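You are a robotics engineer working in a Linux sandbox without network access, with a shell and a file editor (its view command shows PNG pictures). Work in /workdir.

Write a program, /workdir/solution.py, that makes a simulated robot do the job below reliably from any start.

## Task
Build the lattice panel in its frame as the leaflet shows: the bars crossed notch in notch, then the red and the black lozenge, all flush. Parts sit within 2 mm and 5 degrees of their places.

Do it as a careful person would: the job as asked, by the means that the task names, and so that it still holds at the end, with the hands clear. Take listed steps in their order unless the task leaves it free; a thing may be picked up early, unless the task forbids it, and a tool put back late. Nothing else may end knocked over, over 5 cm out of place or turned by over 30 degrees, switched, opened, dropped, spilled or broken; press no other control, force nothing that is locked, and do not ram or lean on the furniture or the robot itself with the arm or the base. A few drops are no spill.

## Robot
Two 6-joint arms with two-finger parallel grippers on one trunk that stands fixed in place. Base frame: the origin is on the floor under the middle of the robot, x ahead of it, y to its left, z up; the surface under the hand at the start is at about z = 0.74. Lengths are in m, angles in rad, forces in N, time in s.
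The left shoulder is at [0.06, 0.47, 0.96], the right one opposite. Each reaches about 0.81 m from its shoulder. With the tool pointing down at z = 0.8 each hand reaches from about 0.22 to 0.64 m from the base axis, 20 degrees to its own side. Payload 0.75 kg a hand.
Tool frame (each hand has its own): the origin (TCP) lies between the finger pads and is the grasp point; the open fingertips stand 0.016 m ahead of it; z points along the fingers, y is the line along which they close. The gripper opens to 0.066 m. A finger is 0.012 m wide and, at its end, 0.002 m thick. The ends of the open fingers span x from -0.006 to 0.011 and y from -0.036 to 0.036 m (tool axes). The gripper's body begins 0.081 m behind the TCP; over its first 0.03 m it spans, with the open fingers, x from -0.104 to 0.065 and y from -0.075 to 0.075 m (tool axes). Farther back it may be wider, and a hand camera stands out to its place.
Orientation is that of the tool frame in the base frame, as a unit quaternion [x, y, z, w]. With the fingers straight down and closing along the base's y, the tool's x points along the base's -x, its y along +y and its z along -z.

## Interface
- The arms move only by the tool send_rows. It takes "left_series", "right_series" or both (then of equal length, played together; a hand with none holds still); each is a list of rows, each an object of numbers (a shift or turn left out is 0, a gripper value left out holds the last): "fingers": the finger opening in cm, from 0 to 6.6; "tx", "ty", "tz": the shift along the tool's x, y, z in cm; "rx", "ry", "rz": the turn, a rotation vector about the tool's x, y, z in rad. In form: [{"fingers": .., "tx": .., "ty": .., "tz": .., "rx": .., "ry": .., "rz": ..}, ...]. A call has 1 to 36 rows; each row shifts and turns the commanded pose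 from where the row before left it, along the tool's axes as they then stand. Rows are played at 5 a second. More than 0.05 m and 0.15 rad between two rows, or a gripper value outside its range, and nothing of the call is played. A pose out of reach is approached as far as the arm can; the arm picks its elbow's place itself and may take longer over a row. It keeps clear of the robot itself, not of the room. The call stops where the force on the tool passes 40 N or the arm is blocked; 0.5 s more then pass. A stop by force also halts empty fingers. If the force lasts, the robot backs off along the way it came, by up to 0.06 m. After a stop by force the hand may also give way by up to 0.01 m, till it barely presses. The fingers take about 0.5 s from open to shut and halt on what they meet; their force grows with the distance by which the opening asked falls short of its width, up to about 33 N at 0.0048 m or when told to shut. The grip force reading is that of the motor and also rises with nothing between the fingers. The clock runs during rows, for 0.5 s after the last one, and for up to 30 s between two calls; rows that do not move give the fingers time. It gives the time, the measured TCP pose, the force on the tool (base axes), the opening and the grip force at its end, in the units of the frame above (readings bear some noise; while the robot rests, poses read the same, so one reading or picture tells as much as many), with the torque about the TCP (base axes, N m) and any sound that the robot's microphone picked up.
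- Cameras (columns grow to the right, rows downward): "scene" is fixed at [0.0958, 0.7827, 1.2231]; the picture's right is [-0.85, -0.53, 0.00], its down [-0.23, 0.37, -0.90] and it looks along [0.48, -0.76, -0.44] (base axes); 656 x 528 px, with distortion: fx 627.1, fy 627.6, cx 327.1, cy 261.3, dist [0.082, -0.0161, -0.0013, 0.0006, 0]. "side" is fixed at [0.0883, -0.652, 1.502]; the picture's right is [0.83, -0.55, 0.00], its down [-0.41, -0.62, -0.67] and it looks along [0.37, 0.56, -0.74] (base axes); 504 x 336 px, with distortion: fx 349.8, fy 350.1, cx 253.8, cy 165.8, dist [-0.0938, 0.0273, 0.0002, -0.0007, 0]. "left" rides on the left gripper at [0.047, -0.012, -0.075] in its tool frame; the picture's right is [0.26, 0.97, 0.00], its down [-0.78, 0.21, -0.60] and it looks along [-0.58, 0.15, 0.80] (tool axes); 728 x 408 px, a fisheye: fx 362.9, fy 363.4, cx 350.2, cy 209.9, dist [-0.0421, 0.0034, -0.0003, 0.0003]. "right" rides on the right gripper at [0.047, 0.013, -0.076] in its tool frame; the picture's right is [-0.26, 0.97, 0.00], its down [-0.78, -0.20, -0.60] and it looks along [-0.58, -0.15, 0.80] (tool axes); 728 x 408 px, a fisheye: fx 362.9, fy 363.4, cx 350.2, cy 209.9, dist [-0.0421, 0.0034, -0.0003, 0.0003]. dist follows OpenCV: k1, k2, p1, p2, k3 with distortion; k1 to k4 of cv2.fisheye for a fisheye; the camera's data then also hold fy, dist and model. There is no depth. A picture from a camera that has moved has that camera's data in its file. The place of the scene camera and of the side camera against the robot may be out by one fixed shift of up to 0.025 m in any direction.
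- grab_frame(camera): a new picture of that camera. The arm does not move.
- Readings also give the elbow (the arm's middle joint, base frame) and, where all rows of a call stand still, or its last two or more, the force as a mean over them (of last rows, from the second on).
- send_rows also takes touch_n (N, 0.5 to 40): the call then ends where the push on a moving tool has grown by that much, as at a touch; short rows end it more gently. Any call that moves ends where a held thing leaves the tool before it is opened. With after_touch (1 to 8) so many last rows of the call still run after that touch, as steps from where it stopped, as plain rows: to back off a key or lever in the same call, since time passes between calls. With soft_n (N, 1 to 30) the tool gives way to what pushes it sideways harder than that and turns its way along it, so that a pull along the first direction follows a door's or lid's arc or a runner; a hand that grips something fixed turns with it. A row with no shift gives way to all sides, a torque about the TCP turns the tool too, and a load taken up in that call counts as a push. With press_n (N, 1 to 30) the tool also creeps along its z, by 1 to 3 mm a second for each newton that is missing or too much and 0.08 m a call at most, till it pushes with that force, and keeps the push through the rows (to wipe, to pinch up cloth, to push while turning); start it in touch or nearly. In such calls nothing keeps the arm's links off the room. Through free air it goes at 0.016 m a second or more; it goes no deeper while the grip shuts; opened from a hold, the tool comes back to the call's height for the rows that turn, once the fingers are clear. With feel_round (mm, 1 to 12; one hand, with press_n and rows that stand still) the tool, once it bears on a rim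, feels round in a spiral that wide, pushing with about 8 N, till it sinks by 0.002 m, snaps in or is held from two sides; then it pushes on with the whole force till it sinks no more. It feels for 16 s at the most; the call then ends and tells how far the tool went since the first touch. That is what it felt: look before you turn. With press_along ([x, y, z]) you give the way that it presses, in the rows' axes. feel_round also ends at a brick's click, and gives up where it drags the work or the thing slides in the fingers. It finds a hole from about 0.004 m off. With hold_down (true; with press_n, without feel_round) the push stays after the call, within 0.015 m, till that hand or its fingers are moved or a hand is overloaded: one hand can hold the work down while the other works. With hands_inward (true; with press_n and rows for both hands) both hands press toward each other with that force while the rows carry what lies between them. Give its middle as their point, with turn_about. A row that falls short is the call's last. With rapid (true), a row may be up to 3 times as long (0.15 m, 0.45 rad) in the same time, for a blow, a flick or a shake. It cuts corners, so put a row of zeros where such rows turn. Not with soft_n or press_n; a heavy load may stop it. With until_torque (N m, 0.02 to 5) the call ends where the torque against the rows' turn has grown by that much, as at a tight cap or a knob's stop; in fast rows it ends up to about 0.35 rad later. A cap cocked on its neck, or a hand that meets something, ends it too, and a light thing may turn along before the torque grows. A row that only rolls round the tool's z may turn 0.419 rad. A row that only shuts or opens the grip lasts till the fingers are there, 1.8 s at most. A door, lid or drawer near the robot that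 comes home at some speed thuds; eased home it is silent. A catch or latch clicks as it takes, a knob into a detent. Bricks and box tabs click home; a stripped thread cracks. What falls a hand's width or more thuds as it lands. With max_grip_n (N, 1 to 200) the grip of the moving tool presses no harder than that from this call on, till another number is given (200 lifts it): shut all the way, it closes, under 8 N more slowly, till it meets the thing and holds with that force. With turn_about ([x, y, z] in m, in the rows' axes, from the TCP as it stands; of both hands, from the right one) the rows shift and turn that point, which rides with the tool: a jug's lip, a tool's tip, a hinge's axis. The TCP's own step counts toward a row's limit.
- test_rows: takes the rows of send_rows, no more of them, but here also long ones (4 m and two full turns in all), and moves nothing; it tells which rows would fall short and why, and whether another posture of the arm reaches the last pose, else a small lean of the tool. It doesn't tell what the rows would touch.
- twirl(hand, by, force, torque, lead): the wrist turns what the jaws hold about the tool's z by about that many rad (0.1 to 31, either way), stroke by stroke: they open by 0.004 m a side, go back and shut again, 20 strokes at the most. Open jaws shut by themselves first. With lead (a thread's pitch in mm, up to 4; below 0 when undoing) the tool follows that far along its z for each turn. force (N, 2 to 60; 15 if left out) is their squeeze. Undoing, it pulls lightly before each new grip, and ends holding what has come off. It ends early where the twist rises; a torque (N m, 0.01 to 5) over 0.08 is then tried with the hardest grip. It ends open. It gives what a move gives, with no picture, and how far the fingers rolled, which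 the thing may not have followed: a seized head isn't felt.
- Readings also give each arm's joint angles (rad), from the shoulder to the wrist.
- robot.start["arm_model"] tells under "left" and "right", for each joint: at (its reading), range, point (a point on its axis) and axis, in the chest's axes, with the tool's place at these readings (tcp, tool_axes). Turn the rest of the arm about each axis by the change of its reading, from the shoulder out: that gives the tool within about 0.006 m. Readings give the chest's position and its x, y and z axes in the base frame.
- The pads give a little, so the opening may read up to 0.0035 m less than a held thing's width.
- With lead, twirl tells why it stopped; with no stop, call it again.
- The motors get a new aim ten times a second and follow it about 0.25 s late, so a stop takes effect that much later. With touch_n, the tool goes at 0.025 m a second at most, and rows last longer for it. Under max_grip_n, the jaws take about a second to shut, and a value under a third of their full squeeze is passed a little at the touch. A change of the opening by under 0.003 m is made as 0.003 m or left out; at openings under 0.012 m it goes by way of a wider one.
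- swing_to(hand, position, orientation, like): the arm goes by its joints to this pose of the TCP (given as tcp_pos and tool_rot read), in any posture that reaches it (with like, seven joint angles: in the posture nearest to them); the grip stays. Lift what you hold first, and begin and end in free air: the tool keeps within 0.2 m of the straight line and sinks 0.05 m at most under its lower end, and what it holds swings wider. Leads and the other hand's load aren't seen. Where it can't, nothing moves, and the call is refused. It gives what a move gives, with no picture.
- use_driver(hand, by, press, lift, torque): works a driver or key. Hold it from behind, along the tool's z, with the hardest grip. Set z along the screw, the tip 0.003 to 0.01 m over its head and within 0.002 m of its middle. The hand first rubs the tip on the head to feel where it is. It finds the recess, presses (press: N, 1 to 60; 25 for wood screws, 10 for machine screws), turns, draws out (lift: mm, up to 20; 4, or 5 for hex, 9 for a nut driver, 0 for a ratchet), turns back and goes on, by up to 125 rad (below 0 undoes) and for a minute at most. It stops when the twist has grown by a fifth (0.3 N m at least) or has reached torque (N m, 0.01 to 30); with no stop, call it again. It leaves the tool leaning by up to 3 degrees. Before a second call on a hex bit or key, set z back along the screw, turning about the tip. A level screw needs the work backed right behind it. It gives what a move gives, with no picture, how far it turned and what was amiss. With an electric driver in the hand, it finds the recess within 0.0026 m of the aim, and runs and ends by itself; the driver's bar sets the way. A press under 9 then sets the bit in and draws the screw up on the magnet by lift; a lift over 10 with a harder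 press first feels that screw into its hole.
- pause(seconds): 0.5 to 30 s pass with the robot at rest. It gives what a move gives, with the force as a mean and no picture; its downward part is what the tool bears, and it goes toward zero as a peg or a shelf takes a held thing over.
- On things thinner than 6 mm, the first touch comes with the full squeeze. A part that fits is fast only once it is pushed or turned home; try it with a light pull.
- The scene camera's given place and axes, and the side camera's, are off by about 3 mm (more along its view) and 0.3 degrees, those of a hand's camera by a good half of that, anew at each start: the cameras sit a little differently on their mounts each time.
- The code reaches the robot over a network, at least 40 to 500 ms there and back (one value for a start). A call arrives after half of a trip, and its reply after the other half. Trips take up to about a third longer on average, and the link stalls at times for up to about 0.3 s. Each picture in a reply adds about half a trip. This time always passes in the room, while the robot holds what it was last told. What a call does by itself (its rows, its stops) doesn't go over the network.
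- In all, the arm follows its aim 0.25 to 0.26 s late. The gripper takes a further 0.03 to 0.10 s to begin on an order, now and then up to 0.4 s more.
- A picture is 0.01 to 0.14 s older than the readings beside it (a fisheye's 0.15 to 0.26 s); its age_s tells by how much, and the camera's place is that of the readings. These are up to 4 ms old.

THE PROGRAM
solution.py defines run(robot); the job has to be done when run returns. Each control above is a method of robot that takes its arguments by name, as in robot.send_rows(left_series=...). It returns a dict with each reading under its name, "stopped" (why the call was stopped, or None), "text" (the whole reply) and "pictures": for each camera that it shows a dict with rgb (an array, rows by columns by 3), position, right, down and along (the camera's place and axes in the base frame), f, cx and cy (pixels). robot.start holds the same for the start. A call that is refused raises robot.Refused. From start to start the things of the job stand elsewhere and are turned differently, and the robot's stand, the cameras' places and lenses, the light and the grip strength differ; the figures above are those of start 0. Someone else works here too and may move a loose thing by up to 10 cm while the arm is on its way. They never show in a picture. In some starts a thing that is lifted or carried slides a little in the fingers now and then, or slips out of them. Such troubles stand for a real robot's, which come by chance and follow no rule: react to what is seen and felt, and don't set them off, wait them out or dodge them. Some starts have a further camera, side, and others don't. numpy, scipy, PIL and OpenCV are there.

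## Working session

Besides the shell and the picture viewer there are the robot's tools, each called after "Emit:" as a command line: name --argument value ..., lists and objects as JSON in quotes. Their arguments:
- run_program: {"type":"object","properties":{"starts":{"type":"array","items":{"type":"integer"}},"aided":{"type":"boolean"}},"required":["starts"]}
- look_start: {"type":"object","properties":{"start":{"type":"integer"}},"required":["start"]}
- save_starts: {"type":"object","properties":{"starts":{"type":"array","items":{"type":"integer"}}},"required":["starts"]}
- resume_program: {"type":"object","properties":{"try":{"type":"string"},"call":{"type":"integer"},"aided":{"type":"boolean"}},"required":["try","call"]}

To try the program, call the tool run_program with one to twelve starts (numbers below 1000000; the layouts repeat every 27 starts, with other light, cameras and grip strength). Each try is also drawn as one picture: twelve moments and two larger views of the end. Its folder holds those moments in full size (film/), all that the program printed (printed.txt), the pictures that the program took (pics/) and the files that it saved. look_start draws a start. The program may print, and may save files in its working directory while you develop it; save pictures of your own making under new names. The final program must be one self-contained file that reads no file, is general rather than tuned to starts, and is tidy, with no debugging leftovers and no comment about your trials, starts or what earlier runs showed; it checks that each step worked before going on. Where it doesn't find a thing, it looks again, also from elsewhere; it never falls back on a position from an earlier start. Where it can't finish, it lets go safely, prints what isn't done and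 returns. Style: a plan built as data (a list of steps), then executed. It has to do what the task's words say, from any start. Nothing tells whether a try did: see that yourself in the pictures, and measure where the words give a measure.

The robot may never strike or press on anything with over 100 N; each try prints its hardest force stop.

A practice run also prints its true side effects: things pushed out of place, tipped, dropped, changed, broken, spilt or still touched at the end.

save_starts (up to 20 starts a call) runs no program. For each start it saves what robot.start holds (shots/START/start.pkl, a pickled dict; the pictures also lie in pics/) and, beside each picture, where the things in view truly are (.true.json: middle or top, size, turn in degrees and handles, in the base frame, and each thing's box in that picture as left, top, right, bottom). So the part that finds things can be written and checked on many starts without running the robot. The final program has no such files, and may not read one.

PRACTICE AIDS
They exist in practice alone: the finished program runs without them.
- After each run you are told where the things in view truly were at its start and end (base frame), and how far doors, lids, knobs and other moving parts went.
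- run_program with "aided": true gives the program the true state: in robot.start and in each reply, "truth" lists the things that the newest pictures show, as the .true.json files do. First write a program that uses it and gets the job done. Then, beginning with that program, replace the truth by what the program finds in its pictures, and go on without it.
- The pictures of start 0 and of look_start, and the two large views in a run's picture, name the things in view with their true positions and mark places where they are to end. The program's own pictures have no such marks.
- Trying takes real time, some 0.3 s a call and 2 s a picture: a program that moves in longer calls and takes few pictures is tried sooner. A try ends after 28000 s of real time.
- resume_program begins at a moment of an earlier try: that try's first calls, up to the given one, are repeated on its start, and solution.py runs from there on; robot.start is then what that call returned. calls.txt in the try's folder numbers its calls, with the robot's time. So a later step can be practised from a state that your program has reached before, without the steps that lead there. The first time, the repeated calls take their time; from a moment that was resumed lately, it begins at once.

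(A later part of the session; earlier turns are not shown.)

```bash
cd /workdir && cat src/d_scene.py src/e_bench.py
```

```text
# ---------------------------------------------------------------- parts, slots and obstacles

HALF_TURNS = np.array([np.eye(4), spin(Z, np.pi)])
FIXTURE_TOP, SLOT_FLOOR = TABLE + 10 * MM, TABLE + 6 * MM
LEAFLET_SLOPE = 65 * DEG
SHOWS_TABLE, PLAINLY_TABLE = 0.4, 0.66


@dataclass(eq=False)
class Part:
    """A bar or a slat. Its place has z up; roll counts its quarter turns about its length (2: notches down)."""
    kind: str
    place: np.ndarray
    roll: int = 0

    def __post_init__(self):
        self.roll %= 4 if self.kind == "bar" else 2

    @property
    def shape(self):
        return SHAPES[self.kind]

    @property
    def pose(self):
        return self.place @ spin(X, self.roll * np.pi / 2)

    @pose.setter
    def pose(self, value):
        self.place = value @ spin(X, -self.roll * np.pi / 2)

    @property
    def flat(self):
        return self.roll % 2 == 1

    @property
    def size(self):
        return self.shape.size[[0, 2, 1] if self.flat else [0, 1, 2]]

    @property
    def outline(self):
        """Points along its four long edges, in the axes of its place."""
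        return np.array(list(itertools.product(np.linspace(-1, 1, 9), (-1, 1), (-1, 1)))) * self.size / 2

    def at(self, place):
        return Part(self.kind, place, self.roll)

    def moved(self, by):
        return self.at(by @ self.place)

    def turned(self):
        """The same part, with its place's x the other way."""
        return Part(self.kind, self.place @ HALF_TURNS[1], -self.roll)


def slat_slots(kind, cells):
    return [Part(kind, level(x * PITCH / 2, y * PITCH / 2, -10.5 * MM, -45 * DEG * np.sign(x * y))) for x, y in cells]


SLOTS = ([Part("bar", level(k * PITCH, 0, -10 * MM, 90 * DEG)) for k in (1, 0, -1)]
         + [Part("bar", level(0, k * PITCH, -10 * MM, 0), 2) for k in (-1, 0, 1)]
         + slat_slots("red", [(1, 1), (-1, -1), (1, -1), (-1, 1)])
         + slat_slots("black", [(3, 1), (1, 3), (-1, -3), (-3, -1), (3, -1), (1, -3), (-1, 3), (-3, 1)]))


def blocks_of(things):
    """The blocks of (shape, pose) pairs, as planes in the base frame."""
    out = [np.zeros((0, 8, 4))]
    for shape, place in things:
        normals = shape.blocks[..., :3] @ place[:3, :3].T
        out.append(np.dstack([normals, shape.blocks[..., 3] + normals @ place[:3, 3]]))
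    return np.concatenate(out)


def distance_to(blocks, points):
    """How far each point lies outside the nearest block; negative inside one."""
    out = np.full(points.shape[:-1], np.inf)
    for planes in blocks:
        out = np.minimum(out, (points @ planes[:, :3].T - planes[:, 3]).max(-1))
    return out


def upright_block(points, top):
    """The smallest box round these points of the table."""
    corners = cv2.boxPoints(cv2.minAreaRect((points / MM).astype(np.float32))).astype(float) * MM
    return planes_of((corners[cv2.convexHull(corners.astype(np.float32), returnPoints=False)[:, 0]], TABLE - 1, top))


def leaflet_block(points):
    """A wedge round the leaflet, given its footprint: the face that leans back, and two flanks."""
    hull = cv2.convexHull((points / MM).astype(np.float32))
    corners = cv2.approxPolyDP(hull, 8, True)[:, 0].astype(float) * MM
    a, b = max(zip(corners, np.roll(corners, -1, 0)), key=lambda e: min(e[0][1] - e[1][1], 0.25) * 10 - e[0][0] - e[1][0])
    facing = unit(np.cross(np.r_[b - a, 0], Z))
    normals = [facing * np.sin(LEAFLET_SLOPE) + Z * np.cos(LEAFLET_SLOPE), turn(-Z * 60 * DEG) @ facing, turn(Z * 60 * DEG) @ facing]
    return np.array([np.r_[n, n @ np.r_[p, TABLE]] for n, p in zip(normals, (a, a, b))])


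def areas(ground, mask):
    """The connected stretches of a map as sets of points, largest first, without threads and slivers."""
    count, labels = cv2.connectedComponents(cv2.morphologyEx(mask.astype(np.uint8), cv2.MORPH_OPEN, np.ones((5, 5), np.uint8)))
    found = sorted((ground.points[labels == k] for k in range(1, count)), key=len, reverse=True)
    return [area for area in found if min(cv2.minAreaRect(area.astype(np.float32))[1]) > 22 * MM]


def stands_on_fixture(ground, bare, place, length):
    """Whether something covers the table on both sides of a part, as the rack and the board do."""
    along = np.arange(-length / 2, length / 2, CELL)[:, None] * X
    sides = [lookup(bare, ground.cells(carry(place, along + side * 17 * MM * Y))) for side in (1, -1)]
    return (np.maximum(*sides) < SHOWS_TABLE).sum() * CELL > min(0.4 * length, 30 * MM)


def find_fixtures(ground, bare, table, things):
    """Blocks for what covers the table besides the known things: the low fixtures, and the leaflet."""
    points = ground.at_height(TABLE + 5 * MM)
    unexplained = (distance_to(table, points) < -15 * MM) & (distance_to(things, points) > 6 * MM)
    far = areas(ground, unexplained & (bare < PLAINLY_TABLE) & (points[..., 0] > 0.6))
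    leaflet = [leaflet_block(area) for area in far if area[:, 0].max() > 0.88 and np.ptp(area[:, 1]) > 0.3][:1]
    low = areas(ground, unexplained & (bare < SHOWS_TABLE) & (distance_to(leaflet, points) > 10 * MM))
    return np.reshape([upright_block(area, FIXTURE_TOP) for area in low], (-1, 8, 4)), np.reshape(leaflet, (-1, 3, 4))


def showing(views, part, count):
    """The nearest views that show most of a part."""
    views = [v for v in views if lookup(v.clear, v.pixels(carry(part.place, part.outline * 0.8))).mean() > 0.6]
    return sorted(views, key=lambda v: norm(v.eye - part.place[:3, 3]))[:count]


def recognise(views, kind, rough, floor, scenery=()):
    """How a part lies near a rough place: on edge or flat, and which way its notches face. Gives a score and the part."""
    options = []
    for roll in range(4 if kind == "bar" else 2):
        part = Part(kind, rough, roll)
        part.place = level(*rough[:2, 3], (FIXTURE_TOP if part.flat and floor == SLOT_FLOOR else floor) + part.size[2] / 2, yaw_of(rough))
        doubt = spread(part.place, (4, 3, 0.5), (0.3, 0.2, 1 if kind == "bar" else 3))
        part.pose, score = search(views, part.shape, part.pose, doubt, scenery)
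        options.append((score, part))
    note("options", scores=[o[0] for o in options])  # dbg
    score, part = max(options, key=lambda option: option[0] - option[1].flat * (0.1 if floor == SLOT_FLOOR else 0.03))
    if kind == "bar" and not part.flat:
        up, down = (notch_contrast(views, options[roll][1].pose) for roll in (0, 2))
        score, part = options[0 if up > 1.4 * down else 2]
    return score, part


# ---------------------------------------------------------------- the bench as the robot knows it

SIDE = {"left": 1, "right": -1}
TABLE_VIEWS = [(0.28, 0.40, 1.06, 0, -5), (0.43, 0.42, 1.06, 0, 0), (0.56, 0.40, 1.04, 0, 15),
               (0.50, 0.14, 1.05, 0, 10), (0.40, 0.10, 1.06, 0, 0), (0.27, 0.12, 1.06, 0, -5)]
FRAME_VIEWS = [(-0.14, 0.02, 0.94, 45, 0), (-0.10, 0.03, 0.97, 0, 15), (-0.10, 0.10, 0.93, -45, 0), (-0.05, 0.16, 0.97, -90, 0)]
LEAST_MATCH = {"bar": 0.66, "red": 0.5, "black": 0.5}
CARRYING_HEIGHT = PANEL + 28 * MM
SWING = 0.18    # how far a held part may swing down in the fingers without harm, in rad

BODY = np.array([(x, y, z) for x in (-104, -20, 65) for y in (-75, 0, 75) for z in (-81, -111)]
                + list(itertools.product((-135, 75), (-80, 0, 80), (-135, -200)))) * MM
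FRAME_SLAB = Shape("frame", (264, 264, 24), [box(-132, 132, -132, 132, -24, 0)], [box(-132, 132, -132, 132, -24, 0)], 20)


class Trouble(Exception):
    """A step did not go as it should; the robot looks again and has another go."""


def finger_points(opening):
    """Points along the edges of both fingers, in the tool's axes."""
    tips = np.array([(8.3, 0), (8.3, 1.8), (-1.5, 0), (-1.5, 1.8)])
    flare = np.array([(0.2, 0.1), (0.2, 0.435), (-0.36, 0.1), (-0.36, 0.435)])
    points = np.concatenate([np.c_[tips + flare * d, np.full(4, 15.5 - d)] for d in (0, 3, 6, 9, 12, 16, 20, 26, 34)]) * MM
    points += Y * opening / 2
    return np.concatenate([points, points * (1, -1, 1)])


def resting_pose(hand):
    return hand_pose((0.25, 0.42 * SIDE[hand], 1.06))


class Bench:
    def __init__(self, arms):
        self.arms = arms
        self.frame = self.home = None
        self.surveys = 0
        self.filled, self.loose, self.mistaken = [], [], []
        self.table = np.zeros((0, 8, 4))
        self.fixtures, self.leaflet = np.zeros((0, 8, 4)), np.zeros((0, 3, 4))

    def panel(self):
        """The frame and the parts in it, as (shape, pose) pairs."""
        return [(SHAPES["frame"], self.frame)] + [(slot.shape, self.frame @ slot.pose) for slot in self.filled]

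    def others(self, part=None):
        return [(other.shape, other.pose) for other in self.loose if other is not part]

    def obstacles(self, part=None):
        return np.concatenate([blocks_of(self.panel() + self.others(part)), self.fixtures])

    def room(self, points, part=None):
        """How far points just over the table are from its edge and from all that is on it."""
        blocks = np.concatenate([blocks_of([(FRAME_SLAB, self.frame)] + self.others(part)), self.fixtures])
        return np.min([distance_to(blocks, points), distance_to(self.leaflet, points), -distance_to(self.table, points)], 0)

    def floor_under(self, part):
        """What an upright part stands on in this place: the frame, a slot of the rack or the board, or the table."""
        foot = part.place[:3, 3] * (1, 1, 0) + (TABLE + 1 * MM) * Z
        if distance_to(blocks_of([(FRAME_SLAB, self.frame)]), foot) < 0:
            return PANEL
        return SLOT_FLOOR if distance_to(self.fixtures, foot) < -4 * MM else TABLE

    # ------------------------------------------------------------ getting about

    def cleared(self, arm, tool):
        """The pose, lifted and drawn back until the hand and its load pass over the work and by the leaflet."""
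        points = carry(tool, np.concatenate([BODY, finger_points(OPEN)]))
        if arm.held:
            load = carry(arm.held.place, arm.held.outline)
            points = np.concatenate([points, carry(tool, load) - SWING * norm(load - TIP)[:, None] * Z])
        lift = max(0.0, CARRYING_HEIGHT - points[:, 2].min())
        back = 0.0
        for planes in self.leaflet:
            depth = planes[:, 3] + 12 * MM - (points + Z * lift) @ planes[:, :3].T
            back = max(back, (depth / -planes[:, 0]).min(1).max())
        return within_reach(arm.hand, pose((-back, 0, lift)) @ tool)

    def travel(self, arm, target, fingers=None, alone=True):
        """Takes the hand up, across and down to the target, with the other arm out of the way."""
        for other in self.arms.values():
            if alone and other is not arm and norm(gap(other.tool, resting_pose(other.hand))[:3]) > 0.04:
                self.travel(other, resting_pose(other.hand), alone=False)
        start, target = arm.tool, within_reach(arm.hand, target)
        up, over = self.cleared(arm, start), self.cleared(arm, target)
        legs = [arm.route(a, b) if norm(gap(a, b)) > 3 * MM else [] for a, b in ((start, up), (up, over), (over, target))]
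        path = legs[0] + [self.cleared(arm, m) for m in legs[1]] + legs[2]
        arm.follow(path[:-1] + [target], fingers, True)
        if arm.stopped or norm(gap(arm.tool, target)[:3]) > 0.025:
            raise Trouble(f"the {arm.hand} arm did not get through: {arm.stopped}")

    def take_views(self, arm, spots, origin=(0, 0)):
        views, side = [], SIDE[arm.hand]
        for x, y, z, yaw, lean in spots:
            target = hand_pose((origin[0] + x, origin[1] + y * side, z), yaw * side * DEG, lean * DEG)
            self.travel(arm, self.cleared(arm, target), None if arm.held else OPEN)
            views.append(arm.look())
        return views

    # ------------------------------------------------------------ finding things

    def take_stock(self, views):
        """Finds the loose parts, the table's edges and whatever else stands on it."""
        ground = Ground(0.16, 0.96, -0.72, 0.76)
        bare = ground.bare(views)
        self.table = upright_block(areas(ground, bare > SHOWS_TABLE)[0], TABLE + 1)[None]
        self.loose, on_table = [], [(FRAME_SLAB, self.frame)]
        for kind in ("bar", "red", "black"):
            for rough in self.candidates(views, kind):
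                near = showing(views, Part(kind, rough), 4)
                if near:
                    mounted = stands_on_fixture(ground, bare, rough, SHAPES[kind].size[0])
                    floor = PANEL if self.floor_under(Part(kind, rough)) == PANEL else SLOT_FLOOR if mounted else TABLE
                    part = recognise(near, kind, rough, floor)[1]
                    self.loose.append(part)
                    on_table += [] if mounted else [(part.shape, part.pose)]
        self.fixtures, self.leaflet = find_fixtures(ground, bare, self.table, blocks_of(on_table))
        note("stock", loose=[vars(p).copy() for p in self.loose], fixtures=self.fixtures, leaflet=self.leaflet, table=self.table, frame=self.frame)  # dbg

    def candidates(self, views, kind):
        """The likeliest places of the parts of a kind that are not yet in the frame."""
        slots = [slot for slot in SLOTS if slot.kind == kind]
        known = [self.frame @ slot.place for slot in slots if slot in self.filled]
        count = len(slots) - len(known) - sum(arm.held.kind == kind for arm in self.arms.values() if arm.held)
        known += [part.place for part in self.mistaken if part.kind == kind]
        height, step = (TABLE + 24 * MM, 2) if kind == "bar" else (TABLE + 12 * MM, 6)
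        found = Ground(0.2, 0.87, -0.7, 0.7).matches(views, SHAPES[kind], height, np.arange(0, 180, step) * DEG, len(slots) + 6)
        return [place for score, place in found
                if score > LEAST_MATCH[kind] and place[0, 3] < 0.825 and distance_to(self.table, place[:3, 3]) < 0
                and all(norm(gap(place, other)[:2]) > 15 * MM for other in known)][:count]
```

```bash
cd /workdir && cat src/f_routes.py
```

```text
# ---------------------------------------------------------------- choosing grips and routes
# Every choice has a cost: about 1 is a little awkward, and infinite cannot be done.

LEANS = np.arange(-25, 46, 5) * DEG
RELAY_COST, HANDOVER_COST, SLIDE_COST = 2.5, 8.0, 30.0
RELEASE = 15 * MM

# Where the fingertips go: mm from the middle, mm under the top, cost. Deep and central grips hold best.
BAR_GRIPS = [(-12, 16, 0), (12, 16, 0.1), (-17, 16, 0.3), (17, 16, 0.4), (-23, 16, 1), (23, 16, 1.1), (-29, 15, 1.8),
             (-20, 11, 2.5), (-44, 14, 4)]
SLAT_GRIPS = [(-1, 14.5, 0), (-1, 12, 0.4), (4, 12, 0.6), (-6, 12, 0.7), (-1, 9.5, 1.3), (-4, 7, 2.5), (-14, 9, 3)]


def grip_pose(offset, height, lean):
    """The tool's pose in a part's place, with the fingertips at this offset and height."""
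    return hand_pose((offset, 0, height), 0, lean) @ pose(-TIP)


def grips(part):
    """Tool poses in a part's place and their costs: a row for each point to hold it by, a column for each lean."""
    if part.flat:
        points = [(-29, 7, 0)] if part.kind == "bar" else [(-18, 6, 0)]
        lean_costs = np.where((LEANS > 0) & (LEANS < 32 * DEG), np.abs(LEANS - 15 * DEG) * 3, np.inf)
    else:
        points = BAR_GRIPS if part.kind == "bar" else SLAT_GRIPS
        lean_costs = np.maximum(LEANS / (35 * DEG), -LEANS / (22 * DEG)) ** 2 + 1.5 * ramp(LEANS, 35 * DEG, 45 * DEG)
    poses = [[grip_pose(offset * MM, part.size[2] / 2 - depth * MM, lean) for lean in LEANS] for offset, depth, _ in points]
    return np.array(poses), np.array(points)[:, 2:] + lean_costs


def hand_costs(bench, arm, tools, spare=1.0):
    """The arm's effort at these poses, as far as the gripper's body stays clear of the work and the leaflet."""
    cost = arm.effort(tools, spare)
    reached = np.isfinite(cost)
    body = carry(tools[reached], BODY)
    clear = np.minimum(body[..., 2] - PANEL, distance_to(bench.leaflet, body)).min(-1) > (4 + 6 * spare) * MM
    cost[reached] += np.where(clear, 0, np.inf)
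    return cost


def crowding(blocks, points):
    """The cost of sets of points coming close to the blocks."""
    middle = points.reshape(-1, 3).mean(0)
    reach = norm(points - middle).max() + 5 * MM
    nearest = distance_to([b for b in blocks if distance_to([b], middle) < reach], points).min(-1)
    return np.where(nearest > -2 * MM, 6 * ramp(nearest, 2.5 * MM, -2 * MM) ** 2, np.inf)


def ways_to_take(bench, arm, part):
    """Cost, tool pose and opening for each grip, either way round.

    A slat that is hard to reach may be met askew: the closing fingers then turn and tip it into line.
    """
    poses, base = grips(part)
    floor = bench.floor_under(part)
    obstacles = list(bench.obstacles(part))
    if part.kind == "bar" and not part.flat and floor == SLOT_FLOOR:     # the rack is open between its combs
        obstacles = list(blocks_of(bench.panel() + bench.others(part)))
    if not part.flat:
        obstacles.append(np.array([np.r_[Z, floor]]))
    best, tools, openings = np.full((2,) + base.shape, np.inf), np.zeros((2,) + poses.shape), np.zeros((2,) + base.shape)
    options = [(0, 0, 15, 0), (0, 0, 7, 0.8)]
    if part.kind != "bar" and not part.flat and floor == TABLE:
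        options += [(twist, tip, 15 + abs(twist) * 0.55, 2 + (twist / 28) ** 2 + (tip / 14) ** 2)
                    for tip in (0, 14, -14, 27, -27) for twist in (0, 15, -15, 30, -30, 45, -45) if twist or tip]
    for twist, tip, play, extra in options:
        if extra > best.min() + 1:
            continue
        skew = spin(Z, twist * DEG) @ spin(X, tip * DEG)
        askew = skew @ poses
        askew[..., :3, 3] += (carry(poses, [TIP]) - carry(askew, [TIP]))[..., 0, :]
        candidates = (part.place @ HALF_TURNS)[:, None, None] @ askew
        opening = part.size[1] + play * MM
        cost = base + extra + hand_costs(bench, arm, candidates)
        better = cost < best
        if better.any():
            cost[better] += crowding(obstacles, carry(candidates[better], finger_points(opening)))
            if twist:
                cost += min(6, crowding(obstacles, carry(raised(part.place @ spin(Z, twist * DEG), 3 * MM), part.outline)))
            better = cost < best
            best[better], tools[better], openings[better] = cost[better], candidates[better], opening
    return best, tools, openings


def seat_crowding(slot, poses):
    """These tool poses on a part, as they lie in the frame either way round, and what they cost there."""
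    around = [(SHAPES["frame"], np.eye(4))] + [(other.shape, other.pose) for other in SLOTS[:min(6, SLOTS.index(slot))]]
    local = (slot.place @ HALF_TURNS).reshape((2,) + (1,) * (poses.ndim - 2) + (4, 4)) @ poses
    steep = 8 * ramp(-poses[..., 2, 2], np.cos(36 * DEG), np.cos(44 * DEG))
    return local, steep + crowding(blocks_of(around), carry(local, finger_points(RELEASE - 4 * MM)))


def seat_costs(bench, arm, slot, poses, spare=1.0):
    local, cost = seat_crowding(slot, poses)
    return cost + hand_costs(bench, arm, bench.frame @ local, spare)


def held_seat_costs(bench, arm, slot):
    """The cost of putting the held part into the slot, either way round."""
    return seat_costs(bench, arm, slot, inverse(arm.held.place)[None], 0.25)[:, 0]


def free_spots(bench, part, avoid=()):
    """Level places on the table where a part can stand with room for the fingers, and their costs."""
    xs, ys = np.meshgrid(np.arange(0.25, 0.7, 0.016), np.arange(-0.56, 0.6, 0.02))
    middles = np.c_[xs.ravel(), ys.ravel(), np.full(xs.size, TABLE + 3 * MM)]
    room = bench.room(middles, part)
    places = np.array([spin(Z, yaw) for yaw in np.arange(0, 180, 15) * DEG])[None].repeat((room > 21 * MM).sum(), 0)
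    places[..., :3, 3] = middles[room > 21 * MM, None]
    axis = carry(places, np.linspace(-0.5, 0.5, 9)[:, None] * X * part.size[0])
    least = np.minimum(bench.room(axis, part), distance_to(avoid, axis)).min(-1)
    places[..., 2, 3] = TABLE + part.size[2] / 2
    cost = ramp(least, 30 * MM, 12 * MM) + 1.5 * ramp(-distance_to(bench.table, axis).max(-1), 50 * MM, 12 * MM)
    return places[least > 12 * MM], cost[least > 12 * MM]


def rail_spots(bench, part):
    """Places on the frame's rails where a part can stand for a moment, and their costs."""
    play = FRAME_OUT - part.size[0] / 2
    places = np.array([bench.frame @ spin(Z, k * np.pi / 2) @ level(121 * MM, along * play, part.size[2] / 2, 90 * DEG)
                       for k in range(4) for along in np.linspace(-0.9, 0.9, 9)])
    room = distance_to(blocks_of(bench.others(part)), carry(places, part.outline)).min(-1)
    cost = 1.5 + 1.5 * ramp(-distance_to(bench.table, places[:, :3, 3]), 50 * MM, 12 * MM)
    return places[room > 12 * MM], cost[room > 12 * MM]


def spot_costs(bench, arm, spots, poses):
    """The cost of each of these tool poses at each spot, either way round: an array of 2 by spots by poses."""
    places = spots @ HALF_TURNS[:, None]
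    return np.stack([hand_costs(bench, arm, places @ grip) for grip in poses], -1)


class Relay:
    """The spots where a part may be stood on its way to a slot, and the cost of going on from each."""

    def __init__(self, bench, slot):
        poses, base = grips(slot)
        self.spots, self.onward = (np.concatenate(both) for both in zip(free_spots(bench, slot), rail_spots(bench, slot)))
        self.direct = {hand: seat_costs(bench, arm, slot, poses).min(0) for hand, arm in bench.arms.items()}
        self.at_spots = {hand: spot_costs(bench, arm, self.spots, poses[0]).min(0) for hand, arm in bench.arms.items()}
        self.onward += RELAY_COST + np.min([(self.at_spots[h] + (base + self.direct[h]).min(0)).min(1) for h in HANDS], 0)

    def finish(self, hand):
        """For each grip of this hand, the least cost of getting the part into the slot."""
        return np.minimum(self.direct[hand], (self.at_spots[hand] + self.onward[:, None]).min(0, initial=np.inf))


@dataclass
class Take:
    cost: float
    arm: Arm
    part: Part
    grip: np.ndarray = None     # the tool's pose in the part's place; None where the part has to be slid clear first
    opening: float = 0.0


def roll_after_handover(giver, roll):
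    return (roll - SIDE[giver.hand]) % 4


def best_take(bench, part, roll, finish):
    """The cheapest way to take a part that is to end with this roll, given each hand's further costs by grip."""
    takes = []
    for hand, arm in bench.arms.items():
        cost, tools, openings = ways_to_take(bench, arm, part)
        if part.flat:
            ends = np.array([roll_after_handover(arm, way.roll) for way in (part, part.turned())])
            cost += np.where((ends == roll) | (part.kind != "bar"), HANDOVER_COST, np.inf)[:, None, None]
            takes.append(Take(SLIDE_COST + touching_pose(bench, arm, part)[0], arm, part))
        else:
            cost += finish(hand) if part.roll == roll else np.inf
        at = np.unravel_index(cost.argmin(), cost.shape)
        takes.append(Take(cost[at], arm, part, inverse(part.place) @ tools[at], openings[at]))
    return min(takes, key=lambda take: take.cost)


def touching_pose(bench, arm, part, offset=0.0):
    """The cost and the tool's pose for resting the shut fingertips on top of a part."""
    top = carry(part.place, (offset, 0, part.size[2] / 2))
    options = list(itertools.product(np.arange(-90, 91, 15) * DEG, np.arange(0, 51, 10) * DEG))
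    tools = np.array([hand_pose(top, yaw, lean) @ pose(-TIP) for yaw, lean in options])
    tools[:, 2, 3] += top[2] - carry(tools, finger_points(0))[..., 2].min(1)
    cost = hand_costs(bench, arm, tools) + np.array(options)[:, 1] * 2 + 0.3 * np.abs(tools[:, :3, 0] @ part.place[:3, 0])
    cost += crowding(blocks_of(bench.others(part)), carry(tools, finger_points(0)))
    return cost.min(), tools[cost.argmin()]


def side_view(bench, arm, part):
    """The tool's pose from which the camera sees a part from the side, at a slant."""
    options = np.array(list(itertools.product(np.arange(-90, 91, 15) * DEG, (0, 15 * DEG, 30 * DEG))))
    sight = arm.model.mount[:3, 3] + (0.11 + 0.35 * part.size[0]) * (turn(-Y * 22 * DEG) @ Z)
    tools = np.array([bench.cleared(arm, hand_pose(part.place[:3, 3], yaw, lean) @ pose(-sight)) for yaw, lean in options])
    cost = arm.effort(tools) + 3 * (np.cos(options[:, 0] - yaw_of(part.place)) ** 2) + 2 * np.abs(options[:, 1] - 20 * DEG)
    return tools[(cost + 0.3 * norm(arm.model.joints(tools) - arm.q)).argmin()]


# ---------------------------------------------------------------- where the frame can go

FRAME_RIM = np.concatenate([carry(spin(Z, k * np.pi / 2), [(FRAME_OUT, y, -20 * MM) for y in np.linspace(-1, 1, 45) * FRAME_OUT])
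                            for k in range(4)])
RAIL_GRIPS = np.array([spin(Z, k * np.pi / 2) @ level(122 * MM, along * PITCH / 2, 0, 90 * DEG) @ half @ grip_pose(0, -10 * MM, lean * DEG)
                       for k in range(4) for along in (-3, -1, 1, 3) for half in HALF_TURNS for lean in (-15, 0, 15, 30)])
RAIL_OPENING = 32 * MM


def swept_block(bench, shift):
    corners = carry(bench.frame, FRAME_RIM)[:, :2]
    return upright_block(np.concatenate([corners, corners + shift[:2]]), PANEL)


def in_the_way(bench, shift):
    """The loose parts that the frame would meet on this shift."""
    steps = np.linspace(0, 1, 2 + int(norm(shift) / 0.02))[1:, None, None] * shift
    back, slab = inverse(bench.frame), FRAME_SLAB.blocks
    room = lambda points: distance_to(slab, carry(back, points) * (1, 1, 0) - 10 * MM * Z).min()
    outlines = [(part, carry(part.place, part.outline)) for part in bench.loose]
    return [part for part, points in outlines if room(points - steps) < min(9 * MM, room(points) - 1 * MM)]


def can_shift(bench, shift):
    """Whether the frame stays on the table and clear of the fixtures on this shift."""
    rim = carry(bench.frame, FRAME_RIM)
    room = lambda points: np.minimum(distance_to(bench.fixtures, points), distance_to(bench.leaflet, points)).min()
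    path = rim + np.linspace(0, 1, 2 + int(norm(shift) / 0.02))[1:, None, None] * shift
    return distance_to(bench.table, rim + shift).max() < 35 * MM and room(path) > min(10 * MM, room(rim) - 2 * MM)


def rail_grip(bench, shift):
    """The cost, the arm and its grip on a rail for shifting the frame. A pull in line with its middle is best."""
    tools = bench.frame @ RAIL_GRIPS
    arm_of_force = tools[:, :3, 3] + tools[:, :3, :3] @ TIP - bench.frame[:3, 3]
    cost = (np.cross(arm_of_force, unit(shift))[:, 2] / 0.045) ** 2 + (arm_of_force @ shift < 0) + (1 + tools[:, 2, 2]) * 5
    beside = finger_points(RAIL_OPENING)
    blocks = np.concatenate([blocks_of(bench.panel()[1:] + bench.others()), bench.fixtures])
    cost += crowding(blocks, carry(tools, beside)) + crowding(bench.fixtures, carry(pose(shift) @ tools, beside))
    totals = [(cost + hand_costs(bench, arm, tools) + hand_costs(bench, arm, pose(shift) @ tools), arm) for arm in bench.arms.values()]
    total, arm = min(totals, key=lambda option: option[0].min())
    return total.min(), arm, RAIL_GRIPS[total.argmin()]


def best_shift(bench, slots):
    """The shift of the frame, maybe none, that best brings these slots within reach; the first one has to be."""
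    shifts = [np.array([x, y, 0]) * MM for x in range(-200, 31, 10) for y in range(-120, 121, 10) if np.hypot(x, y) > 15]
    shifts = np.array([np.zeros(3)] + [shift for shift in shifts if can_shift(bench, shift)])
    frames = np.array([pose(shift) @ bench.frame for shift in shifts])
    totals = np.where(norm(shifts) > 0, 10 + 50 * norm(shifts), 0)
    for slot in slots:
        poses, base = grips(slot)
        local, cost = seat_crowding(slot, poses)
        usable = np.isfinite(cost + base)
        tools = frames[:, None] @ local[usable]
        costs = [2 * (hand_costs(bench, arm, tools) + (cost + base)[usable]).min(1)
                 + RELAY_COST * (hand == ("right" if slot.kind == "bar" else "left")) * (2 if slot.kind == "bar" else 0.4)
                 for hand, arm in bench.arms.items()]
        totals += np.minimum(np.min(costs, 0), 1000 if slot is slots[0] else 25)
    best, least = shifts[0], totals[0]
    for k in np.argsort(totals):
        if totals[k] < least:
            total = totals[k] + sum(RELAY_COST * (4 if p.kind == "bar" or p.flat else 1) for p in in_the_way(bench, shifts[k]))
            total += rail_grip(bench, shifts[k])[0] if total < least else 0
            if total < least:
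                best, least = shifts[k], total
    note("shift", shift=best, cost=least, unshifted=totals[0])  # dbg
    return best
```

```bash
cd /workdir && cat src/g_skills.py
```

```text
# ---------------------------------------------------------------- looking closely

FAINT = 0.42    # a score under which a part does not count as seen


def planar(place, shift, yaw):
    return spread(place, (shift, shift, 1e-3), (1e-3, 1e-3, yaw))


def sight_frame(bench, view, held=None):
    """Updates the frame's place from a view; gives its pose as that view's arm has to take it."""
    shape, known = SHAPES["frame"], bench.frame
    scenery = bench.panel()[1:] + ([(held.shape, held.pose)] if held else [])
    for shift, yaw, radii in ((2, 0.7, (10, 5, 3, 2)), (10, 4, (28, 16, 8, 3, 2))):
        doubt, slack = planar(known, shift, yaw), camera_spread(view, known, 0.7, 0.15)
        found = fit(view, shape, known, doubt + slack, scenery, radii)
        note("frame", shape="frame", pose=found.pose, support=found.support, seen=found.seen, step=gap(found.pose, known))  # dbg
        if found.support > 0.6:
            bench.frame = nudged(known, doubt @ np.linalg.solve(doubt + slack, gap(found.pose, known)))
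            return found.pose
    raise Trouble("the frame is not where it was")


def squared(place):
    """A held part's place in the tool's axes, as the two pads line it up."""
    axis = place[:3, 1] * np.sign(place[1, 1])
    out = pose(TIP) @ pose(rotation=turn(unit(np.cross(axis, Y)) * np.arccos(min(1.0, axis[1])))) @ pose(-TIP) @ place
    out[1, 3] = 0
    return out


def sight_held(arm, view):
    """Measures how the part sits in the fingers, where it may have slid or swung. Tells whether it could."""
    held = arm.held
    guess, pinch = view.tool @ squared(held.place), carry(view.tool, TIP)
    fits = []
    for sink, pitch in itertools.product((0, 3, 6, 9), (0, 3, -3, 6, -6, 10, -10, 15, -15, 20, -20, 26, -26)):
        start = nudged(pose(pinch), np.r_[-Z * sink * MM, guess[:3, 1] * pitch * DEG]) @ pose(-pinch) @ guess
        doubt = spread(start, (1, 0.4, 1), (0.8, 1, 0.3), pinch)
        fits.append(fit(view, held.shape, held.at(start).pose, doubt, radii=(3, 3, 3, 2)))
        if fits[0].support > 0.78:
            break
    found = max(fits, key=lambda f: f.support)
    if found.support < max(0.78, fits[0].support + 0.2):
        found = fits[0]
    note("held", shape=held.kind, pose=found.pose, support=found.support, tries=[f.support for f in fits], step=gap(inverse(guess) @ found.pose, held.at(np.eye(4)).pose), roll=held.roll, guess=guess)  # dbg
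    if found.support > 0.55:
        held.pose = inverse(view.tool) @ found.pose
    return found.support > 0.55


def viewing_pose(part, grip):
    """Where the camera sees all of a part that is to be taken with this grip."""
    behind = part.size[0] / 2 + (carry(grip, TIP) @ grip[:3, 0] if part.kind == "bar" else 0) * -1
    tool = part.place @ grip @ pose((behind - 15 * MM, 0, -0.045 - 0.17 * part.size[0]))
    return raised(tool, max(0.0, CARRYING_HEIGHT - carry(tool, TIP)[2]))


def sight_loose(bench, view, part):
    """Finds a loose part anew close by. Tells whether it lies as it was thought to."""
    yaws = yaw_of(part.place) + np.arange(-12, 13, 3) * DEG
    ground = Ground.around(part.place, part.size[0] / 2 + 0.04)
    score, rough = ground.matches([view], part.shape, part.place[2, 3] + part.size[2] / 2 - 2 * MM, yaws, 1, 12 * MM)[0]
    scenery = bench.panel() + bench.others(part)
    options = [recognise([view], part.kind, start, bench.floor_under(part), scenery) for start in (part.place, rough)]
    support, found = max(options, key=lambda option: option[0])
    step = gap(found.place, part.place)
    note("loose", shape=part.kind, pose=found.pose, support=support, score=score, step=step, roll=(part.roll, found.roll))  # dbg
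    if support < FAINT:
        raise Trouble(f"a {NAMES[part.kind]} is not where it was")
    as_thought = found.roll == part.roll and norm(step[:3]) < 7 * MM and norm(step[3:]) < 7 * DEG
    part.place, part.roll = found.place, found.roll
    return as_thought


def sight_slot(bench, arm, slot):
    """Looks at a slot from the side. Gives how well a part shows there, and how proud its two ends stand."""
    bench.travel(arm, side_view(bench, arm, slot.moved(bench.frame)), OPEN)
    view = arm.look()
    frame = sight_frame(bench, view)
    seat = frame @ slot.place
    scenery = [(SHAPES["frame"], frame)] + [(other.shape, frame @ other.pose) for other in bench.filled if other is not slot]
    options = []
    for lift, doubt in ((0, 0.5), (3, 2), (9, 3)):
        start = raised(seat, lift * MM)
        place, score = search([view], slot.shape, slot.at(start).pose,
                              spread(start, (0.4, 0.3, doubt), (1, doubt * MM / slot.size[0] * 2 / DEG, 0.3)), scenery)
        options.append((score - 0.04 * bool(lift), place))
    score, place = max(options, key=lambda option: option[0])
    ends = carry(inverse(seat) @ place, np.outer((-0.5, 0.5), X * slot.size[0]))[:, 2]
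    note("slot", shape=slot.kind, pose=place, support=[o[0] for o in options], seen=0, ends=ends, slot=SLOTS.index(slot), seat=seat, frame=frame)  # dbg
    return score, ends


# ---------------------------------------------------------------- handling parts

NAMES = {"bar": "bar", "red": "red slat", "black": "black slat"}


def holds(arm):
    return arm.held is not None and -3.5 * MM < arm.opening - arm.held.size[1] < 2 * MM


def check_hold(arm):
    if not holds(arm):
        raise Trouble(f"the {arm.hand} hand has no proper hold of the {NAMES[arm.held.kind]}")


def close_on(arm, part):
    """Shuts the fingers on a part and notes how it sits in them."""
    held = part.at(squared(inverse(arm.tool) @ part.place))
    arm.held = held if held.place[0, 0] < 0 else held.turned()
    arm.set_fingers(0)
    check_hold(arm)


def let_go(arm, play=8 * MM):
    """Opens the fingers a little. Gives the part where it was left."""
    part, arm.held = arm.held.moved(arm.tool), None
    arm.set_fingers(part.size[1] + play)
    return part


def pick(bench, take):
    """Takes a loose part. Tells whether it did; a part that lies otherwise than thought needs a new choice."""
    arm, part = take.arm, take.part
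    note("pick", hand=arm.hand, kind=part.kind, place=part.place, grip=take.grip, cost=take.cost, opening=take.opening)  # dbg
    bench.travel(arm, viewing_pose(part, take.grip), OPEN)
    if not sight_loose(bench, arm.look(), part):
        return False
    target = part.place @ take.grip
    arm.glide(raised(target, 16 * MM), 20 * MM, take.opening)
    arm.glide(target, 6 * MM)
    note("reach", miss=gap(inverse(part.place) @ arm.tool, take.grip))  # dbg
    if norm(gap(arm.tool, target)[:3]) > 2.5 * MM:
        arm.glide(target, 3 * MM)
    if arm.tool[2, 3] - target[2, 3] > 4 * MM:
        raise Trouble(f"the fingers came down on something by the {NAMES[part.kind]}")
    bench.loose.remove(part)
    close_on(arm, part)
    arm.glide(raised(arm.tool, bench.cleared(arm, arm.tool)[2, 3] - arm.tool[2, 3]), 10 * MM)
    check_hold(arm)
    sight_held(arm, arm.look())
    return True


def hover(bench, arm, place):
    """Brings the held part over a place and takes a picture."""
    bench.travel(arm, bench.cleared(arm, place @ inverse(arm.held.place)))
    check_hold(arm)
    return arm.look()


def set_down(bench, arm, spots, costs):
    """Stands the held part on the best of these spots."""
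    costs = costs + spot_costs(bench, arm, spots, inverse(arm.held.place)[None])[..., 0]
    if not np.isfinite(costs).any():
        raise Trouble("there is no room to put the part down")
    way, index = np.unravel_index(costs.argmin(), costs.shape)
    spot = spots[index] @ HALF_TURNS[way]
    note("set_down", hand=arm.hand, spot=spot)  # dbg
    sight_held(arm, hover(bench, arm, spot))
    at = lambda height: raised(spot, height * MM) @ inverse(arm.held.place)
    arm.glide(at(5), 14 * MM)
    arm.follow([at(height) for height in (3, 1, -1)])
    arm.push(-2 * Z, -4 * Z)
    check_hold(arm)
    part = let_go(arm, 14 * MM)
    note("left", miss=gap(inverse(spot) @ part.place, np.eye(4)))  # dbg
    part.place = level(*part.place[:2, 3], spot[2, 3], yaw_of(part.place))
    bench.loose.append(part)
    arm.glide(raised(arm.tool, 16 * MM), 8 * MM)
    return part


def work_in(arm, seat):
    """Lowers the held part into its seat, circling where it lands on a rim and rocking where it binds. Tells whether it went home."""
    def at(x, y, z, yaw=0.0):
        return seat @ level(x * MM, y * MM, z * MM, yaw * DEG) @ inverse(arm.held.place)

    def height():
        note("height", at=gap(inverse(seat) @ arm.tool @ arm.held.place, np.eye(4)))  # dbg
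        check_hold(arm)
        place = inverse(seat) @ arm.tool @ arm.held.place
        return (place[2, 3] + max(0.0, abs(place[2, 0]) - 1 * DEG) * arm.held.size[0] / 2) / MM

    arm.glide(at(0, 0, 24), 8 * MM)
    if norm(gap(arm.tool, at(0, 0, 24))[:2]) > 1.3 * MM:
        arm.glide(at(0, 0, 23), 3 * MM)
    height()  # dbg
    arm.follow([at(0, 0, z) for z in (21, 18, 15, 12)])
    for radius in (2, 2.7, 3.4):
        if (now := height()) < 16.5:
            break
        radii = np.r_[np.linspace(0.5, 1, 6), np.linspace(1, 0, 6)] * radius
        arm.follow([at(r * np.cos(t), r * np.sin(t), now - 7, 0.4 * r * np.sin(0.6 * t))
                    for t, r in zip(np.arange(12) * 1.05 + 3 * radius, radii)])
    else:
        if height() > 16.5:
            return False
    arm.follow([at(0, 0, z) for z in (8, 4, 1, -2)])
    arm.push(-5 * Z, -8 * Z)
    for rocking in (2, 3.5):
        if height() < 0.5:
            return True
        arm.push(*[-7 * Z + rocking * side * seat[:3, 0] for side in (1, 1, -1, -1, 1, 1, -1, -1, 0)])
        arm.push(-8 * Z, -8 * Z)
    return height() < 5


def insert(bench, arm, slot):
    """Fits the held part into its slot. Tells whether it did; if not, the part is still in the hand."""
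    for offset in (0, 2 * MM, -2 * MM):
        costs = held_seat_costs(bench, arm, slot)
        if not np.isfinite(costs.min()):
            return False
        way = costs.argmin()
        seat = slot.place @ HALF_TURNS[way] @ pose(offset * X * (slot.kind == "bar"))
        note("insert", hand=arm.hand, slot=SLOTS.index(slot), cost=costs.min(), held=arm.held.place)  # dbg
        view = hover(bench, arm, bench.frame @ seat)
        if not sight_held(arm, view) and slot.kind == "bar":
            return False
        frame = sight_frame(bench, view, arm.held.moved(view.tool))
        if not np.isfinite(held_seat_costs(bench, arm, slot)[way]):
            return False
        if work_in(arm, frame @ seat):
            let_go(arm)
            arm.glide(raised(arm.tool, 22 * MM), 8 * MM)
            return True
        arm.push(0 * Z)
        arm.glide(raised(arm.tool, 24 * MM), 6 * MM)
    return False


def press_on(bench, part, offset):
    """Presses a part down with shut fingertips."""
    options = [(*touching_pose(bench, arm, part, offset), arm) for arm in bench.arms.values()]
    cost, tool, arm = min(options, key=lambda option: option[0])
    if np.isfinite(cost):
        bench.travel(arm, bench.cleared(arm, tool), 0)
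        arm.glide(raised(tool, 2 * MM), 8 * MM)
        arm.follow([raised(tool, -depth * MM) for depth in (0, 2)])
        arm.push(-5 * Z, -10 * Z, -10 * Z)
        note("pressed", height=(arm.tool - tool)[2, 3] / MM)  # dbg
        arm.push(0 * Z)
        arm.glide(raised(arm.tool, 15 * MM), 8 * MM)


def see_home(bench, arm, slot):
    """Makes sure that the slot's part sits flush, pressing it down where it stands proud."""
    for presses_left in (2, 1, 0):
        score, ends = sight_slot(bench, arm, slot)
        if score > 0.25 and ends.max() < (1.5 if presses_left else 2.5) * MM:
            bench.filled.append(slot)
            return
        if presses_left:
            press_on(bench, slot.moved(bench.frame), 0.33 * slot.size[0] * np.sign(ends[1] - ends[0]))
    raise Trouble(f"the {NAMES[slot.kind]} does not sit flush")


def hand_over(bench, giver):
    """Passes a part that lay flat to the other hand, which takes it by its faces. Gives that arm."""
    side = SIDE[giver.hand]
    taker = bench.arms["right" if side > 0 else "left"]
    upright = spin(X, side * np.pi / 2)
    place = level(0.36, 0, 0.86, 0) @ spin(X, -side * 45 * DEG)
    bench.travel(giver, place @ inverse(giver.held.place))
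    check_hold(giver)
    sight_held(giver, giver.look())
    held = giver.held.moved(giver.tool)
    part = Part(held.kind, held.place @ upright, roll_after_handover(giver, held.roll))
    grip = grip_pose((29 if part.kind == "bar" else 14) * MM, 0, -10 * DEG)
    bench.travel(taker, part.place @ grip @ pose((10 * MM, 0, -50 * MM)), 30 * MM, alone=False)
    found, score = search([taker.look()], part.shape, part.pose, spread(part.place, 1.5, 1.5))
    note("offered", shape=part.kind, pose=found, support=score, step=gap(found, part.pose))  # dbg
    if score > FAINT:
        part.pose = found
    taker.glide(part.place @ grip @ pose(-14 * MM * Z), 14 * MM)
    taker.glide(part.place @ grip, 5 * MM)
    note("reach", miss=gap(inverse(part.place) @ taker.tool, grip))  # dbg
    close_on(taker, part)
    let_go(giver, 16 * MM)
    giver.glide(giver.tool @ pose(-50 * MM * Z), 12 * MM)
    check_hold(taker)
    sight_held(taker, taker.look())
    return taker


def slide_clear(bench, arm, part):
    """Draws a flat part out into the open under a fingertip, so that there is room to grip it."""
    tool = touching_pose(bench, arm, part)[1]
    bench.travel(arm, viewing_pose(part, inverse(part.place) @ tool), OPEN)
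    if not sight_loose(bench, arm.look(), part):
        return
    outline = carry(part.place, part.outline * (1, 1, 0))
    start = bench.room(outline, part).min()
    options = []
    for length, angle in itertools.product((15, 30, 45), np.arange(0, 360, 20) * DEG):
        shift = turn(Z * angle) @ X * length * MM
        room = bench.room(outline + np.linspace(0.2, 1, 5)[:, None, None] * shift, part).min(1)
        options.append((min(room[-1], 25 * MM) - 0.1 * norm(shift) - (room.min() < min(start, 3 * MM)), shift))
    shift = max(options, key=lambda option: option[0])[1]
    tool = touching_pose(bench, arm, part)[1]
    note("slide", shift=shift, place=part.place)  # dbg
    arm.glide(raised(tool, 10 * MM), 16 * MM, 0)
    arm.follow([raised(tool, -depth * MM) for depth in (-6, -2, 2, 6, 9)])
    arm.follow(between(raised(tool, -9 * MM), pose(shift) @ raised(tool, -9 * MM), 2 + int(norm(shift) / (4 * MM))))
    part.place = pose((arm.tool - tool)[:3, 3] * (1, 1, 0)) @ part.place
    arm.glide(raised(arm.tool, 20 * MM), 6 * MM)


def drag_frame(bench, shift):
    """Shifts the frame over the table by one of its rails."""
    cost, arm, grip = rail_grip(bench, shift)
    if not np.isfinite(cost):
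        raise Trouble("no rail of the frame can be gripped")
    note("drag", hand=arm.hand, shift=shift, grip=grip, frame=bench.frame)  # dbg
    bench.travel(arm, raised(bench.frame @ grip, 60 * MM), OPEN)
    target = sight_frame(bench, arm.look()) @ grip
    arm.glide(raised(target, 18 * MM), 20 * MM, RAIL_OPENING)
    arm.glide(target, 6 * MM)
    arm.set_fingers(0)
    if not 14 * MM < arm.opening < 23 * MM:
        raise Trouble("the hand missed the frame's rail")
    start = arm.tool
    goal = pose(shift) @ start
    arm.glide(goal, 8 * MM, free=False)
    lag = gap(goal, arm.tool)[:3].clip(-8 * MM, 8 * MM) * (1, 1, 0)
    arm.follow([pose(lag * 0.5) @ goal, pose(lag * 0.8) @ goal])
    arm.glide(arm.tool)
    moved = arm.tool @ inverse(start) @ bench.frame
    bench.frame = level(*moved[:2, 3], PANEL, yaw_of(moved))
    note("dragged", lag=lag, miss=gap(arm.tool, goal))  # dbg
    arm.set_fingers(RAIL_OPENING)
    arm.glide(raised(arm.tool, 18 * MM), 8 * MM)
    bench.travel(arm, bench.cleared(arm, hand_pose(bench.frame[:3, 3] + (-0.1, 0.03 * SIDE[arm.hand], 0.16))), OPEN)
    sight_frame(bench, arm.look())
```

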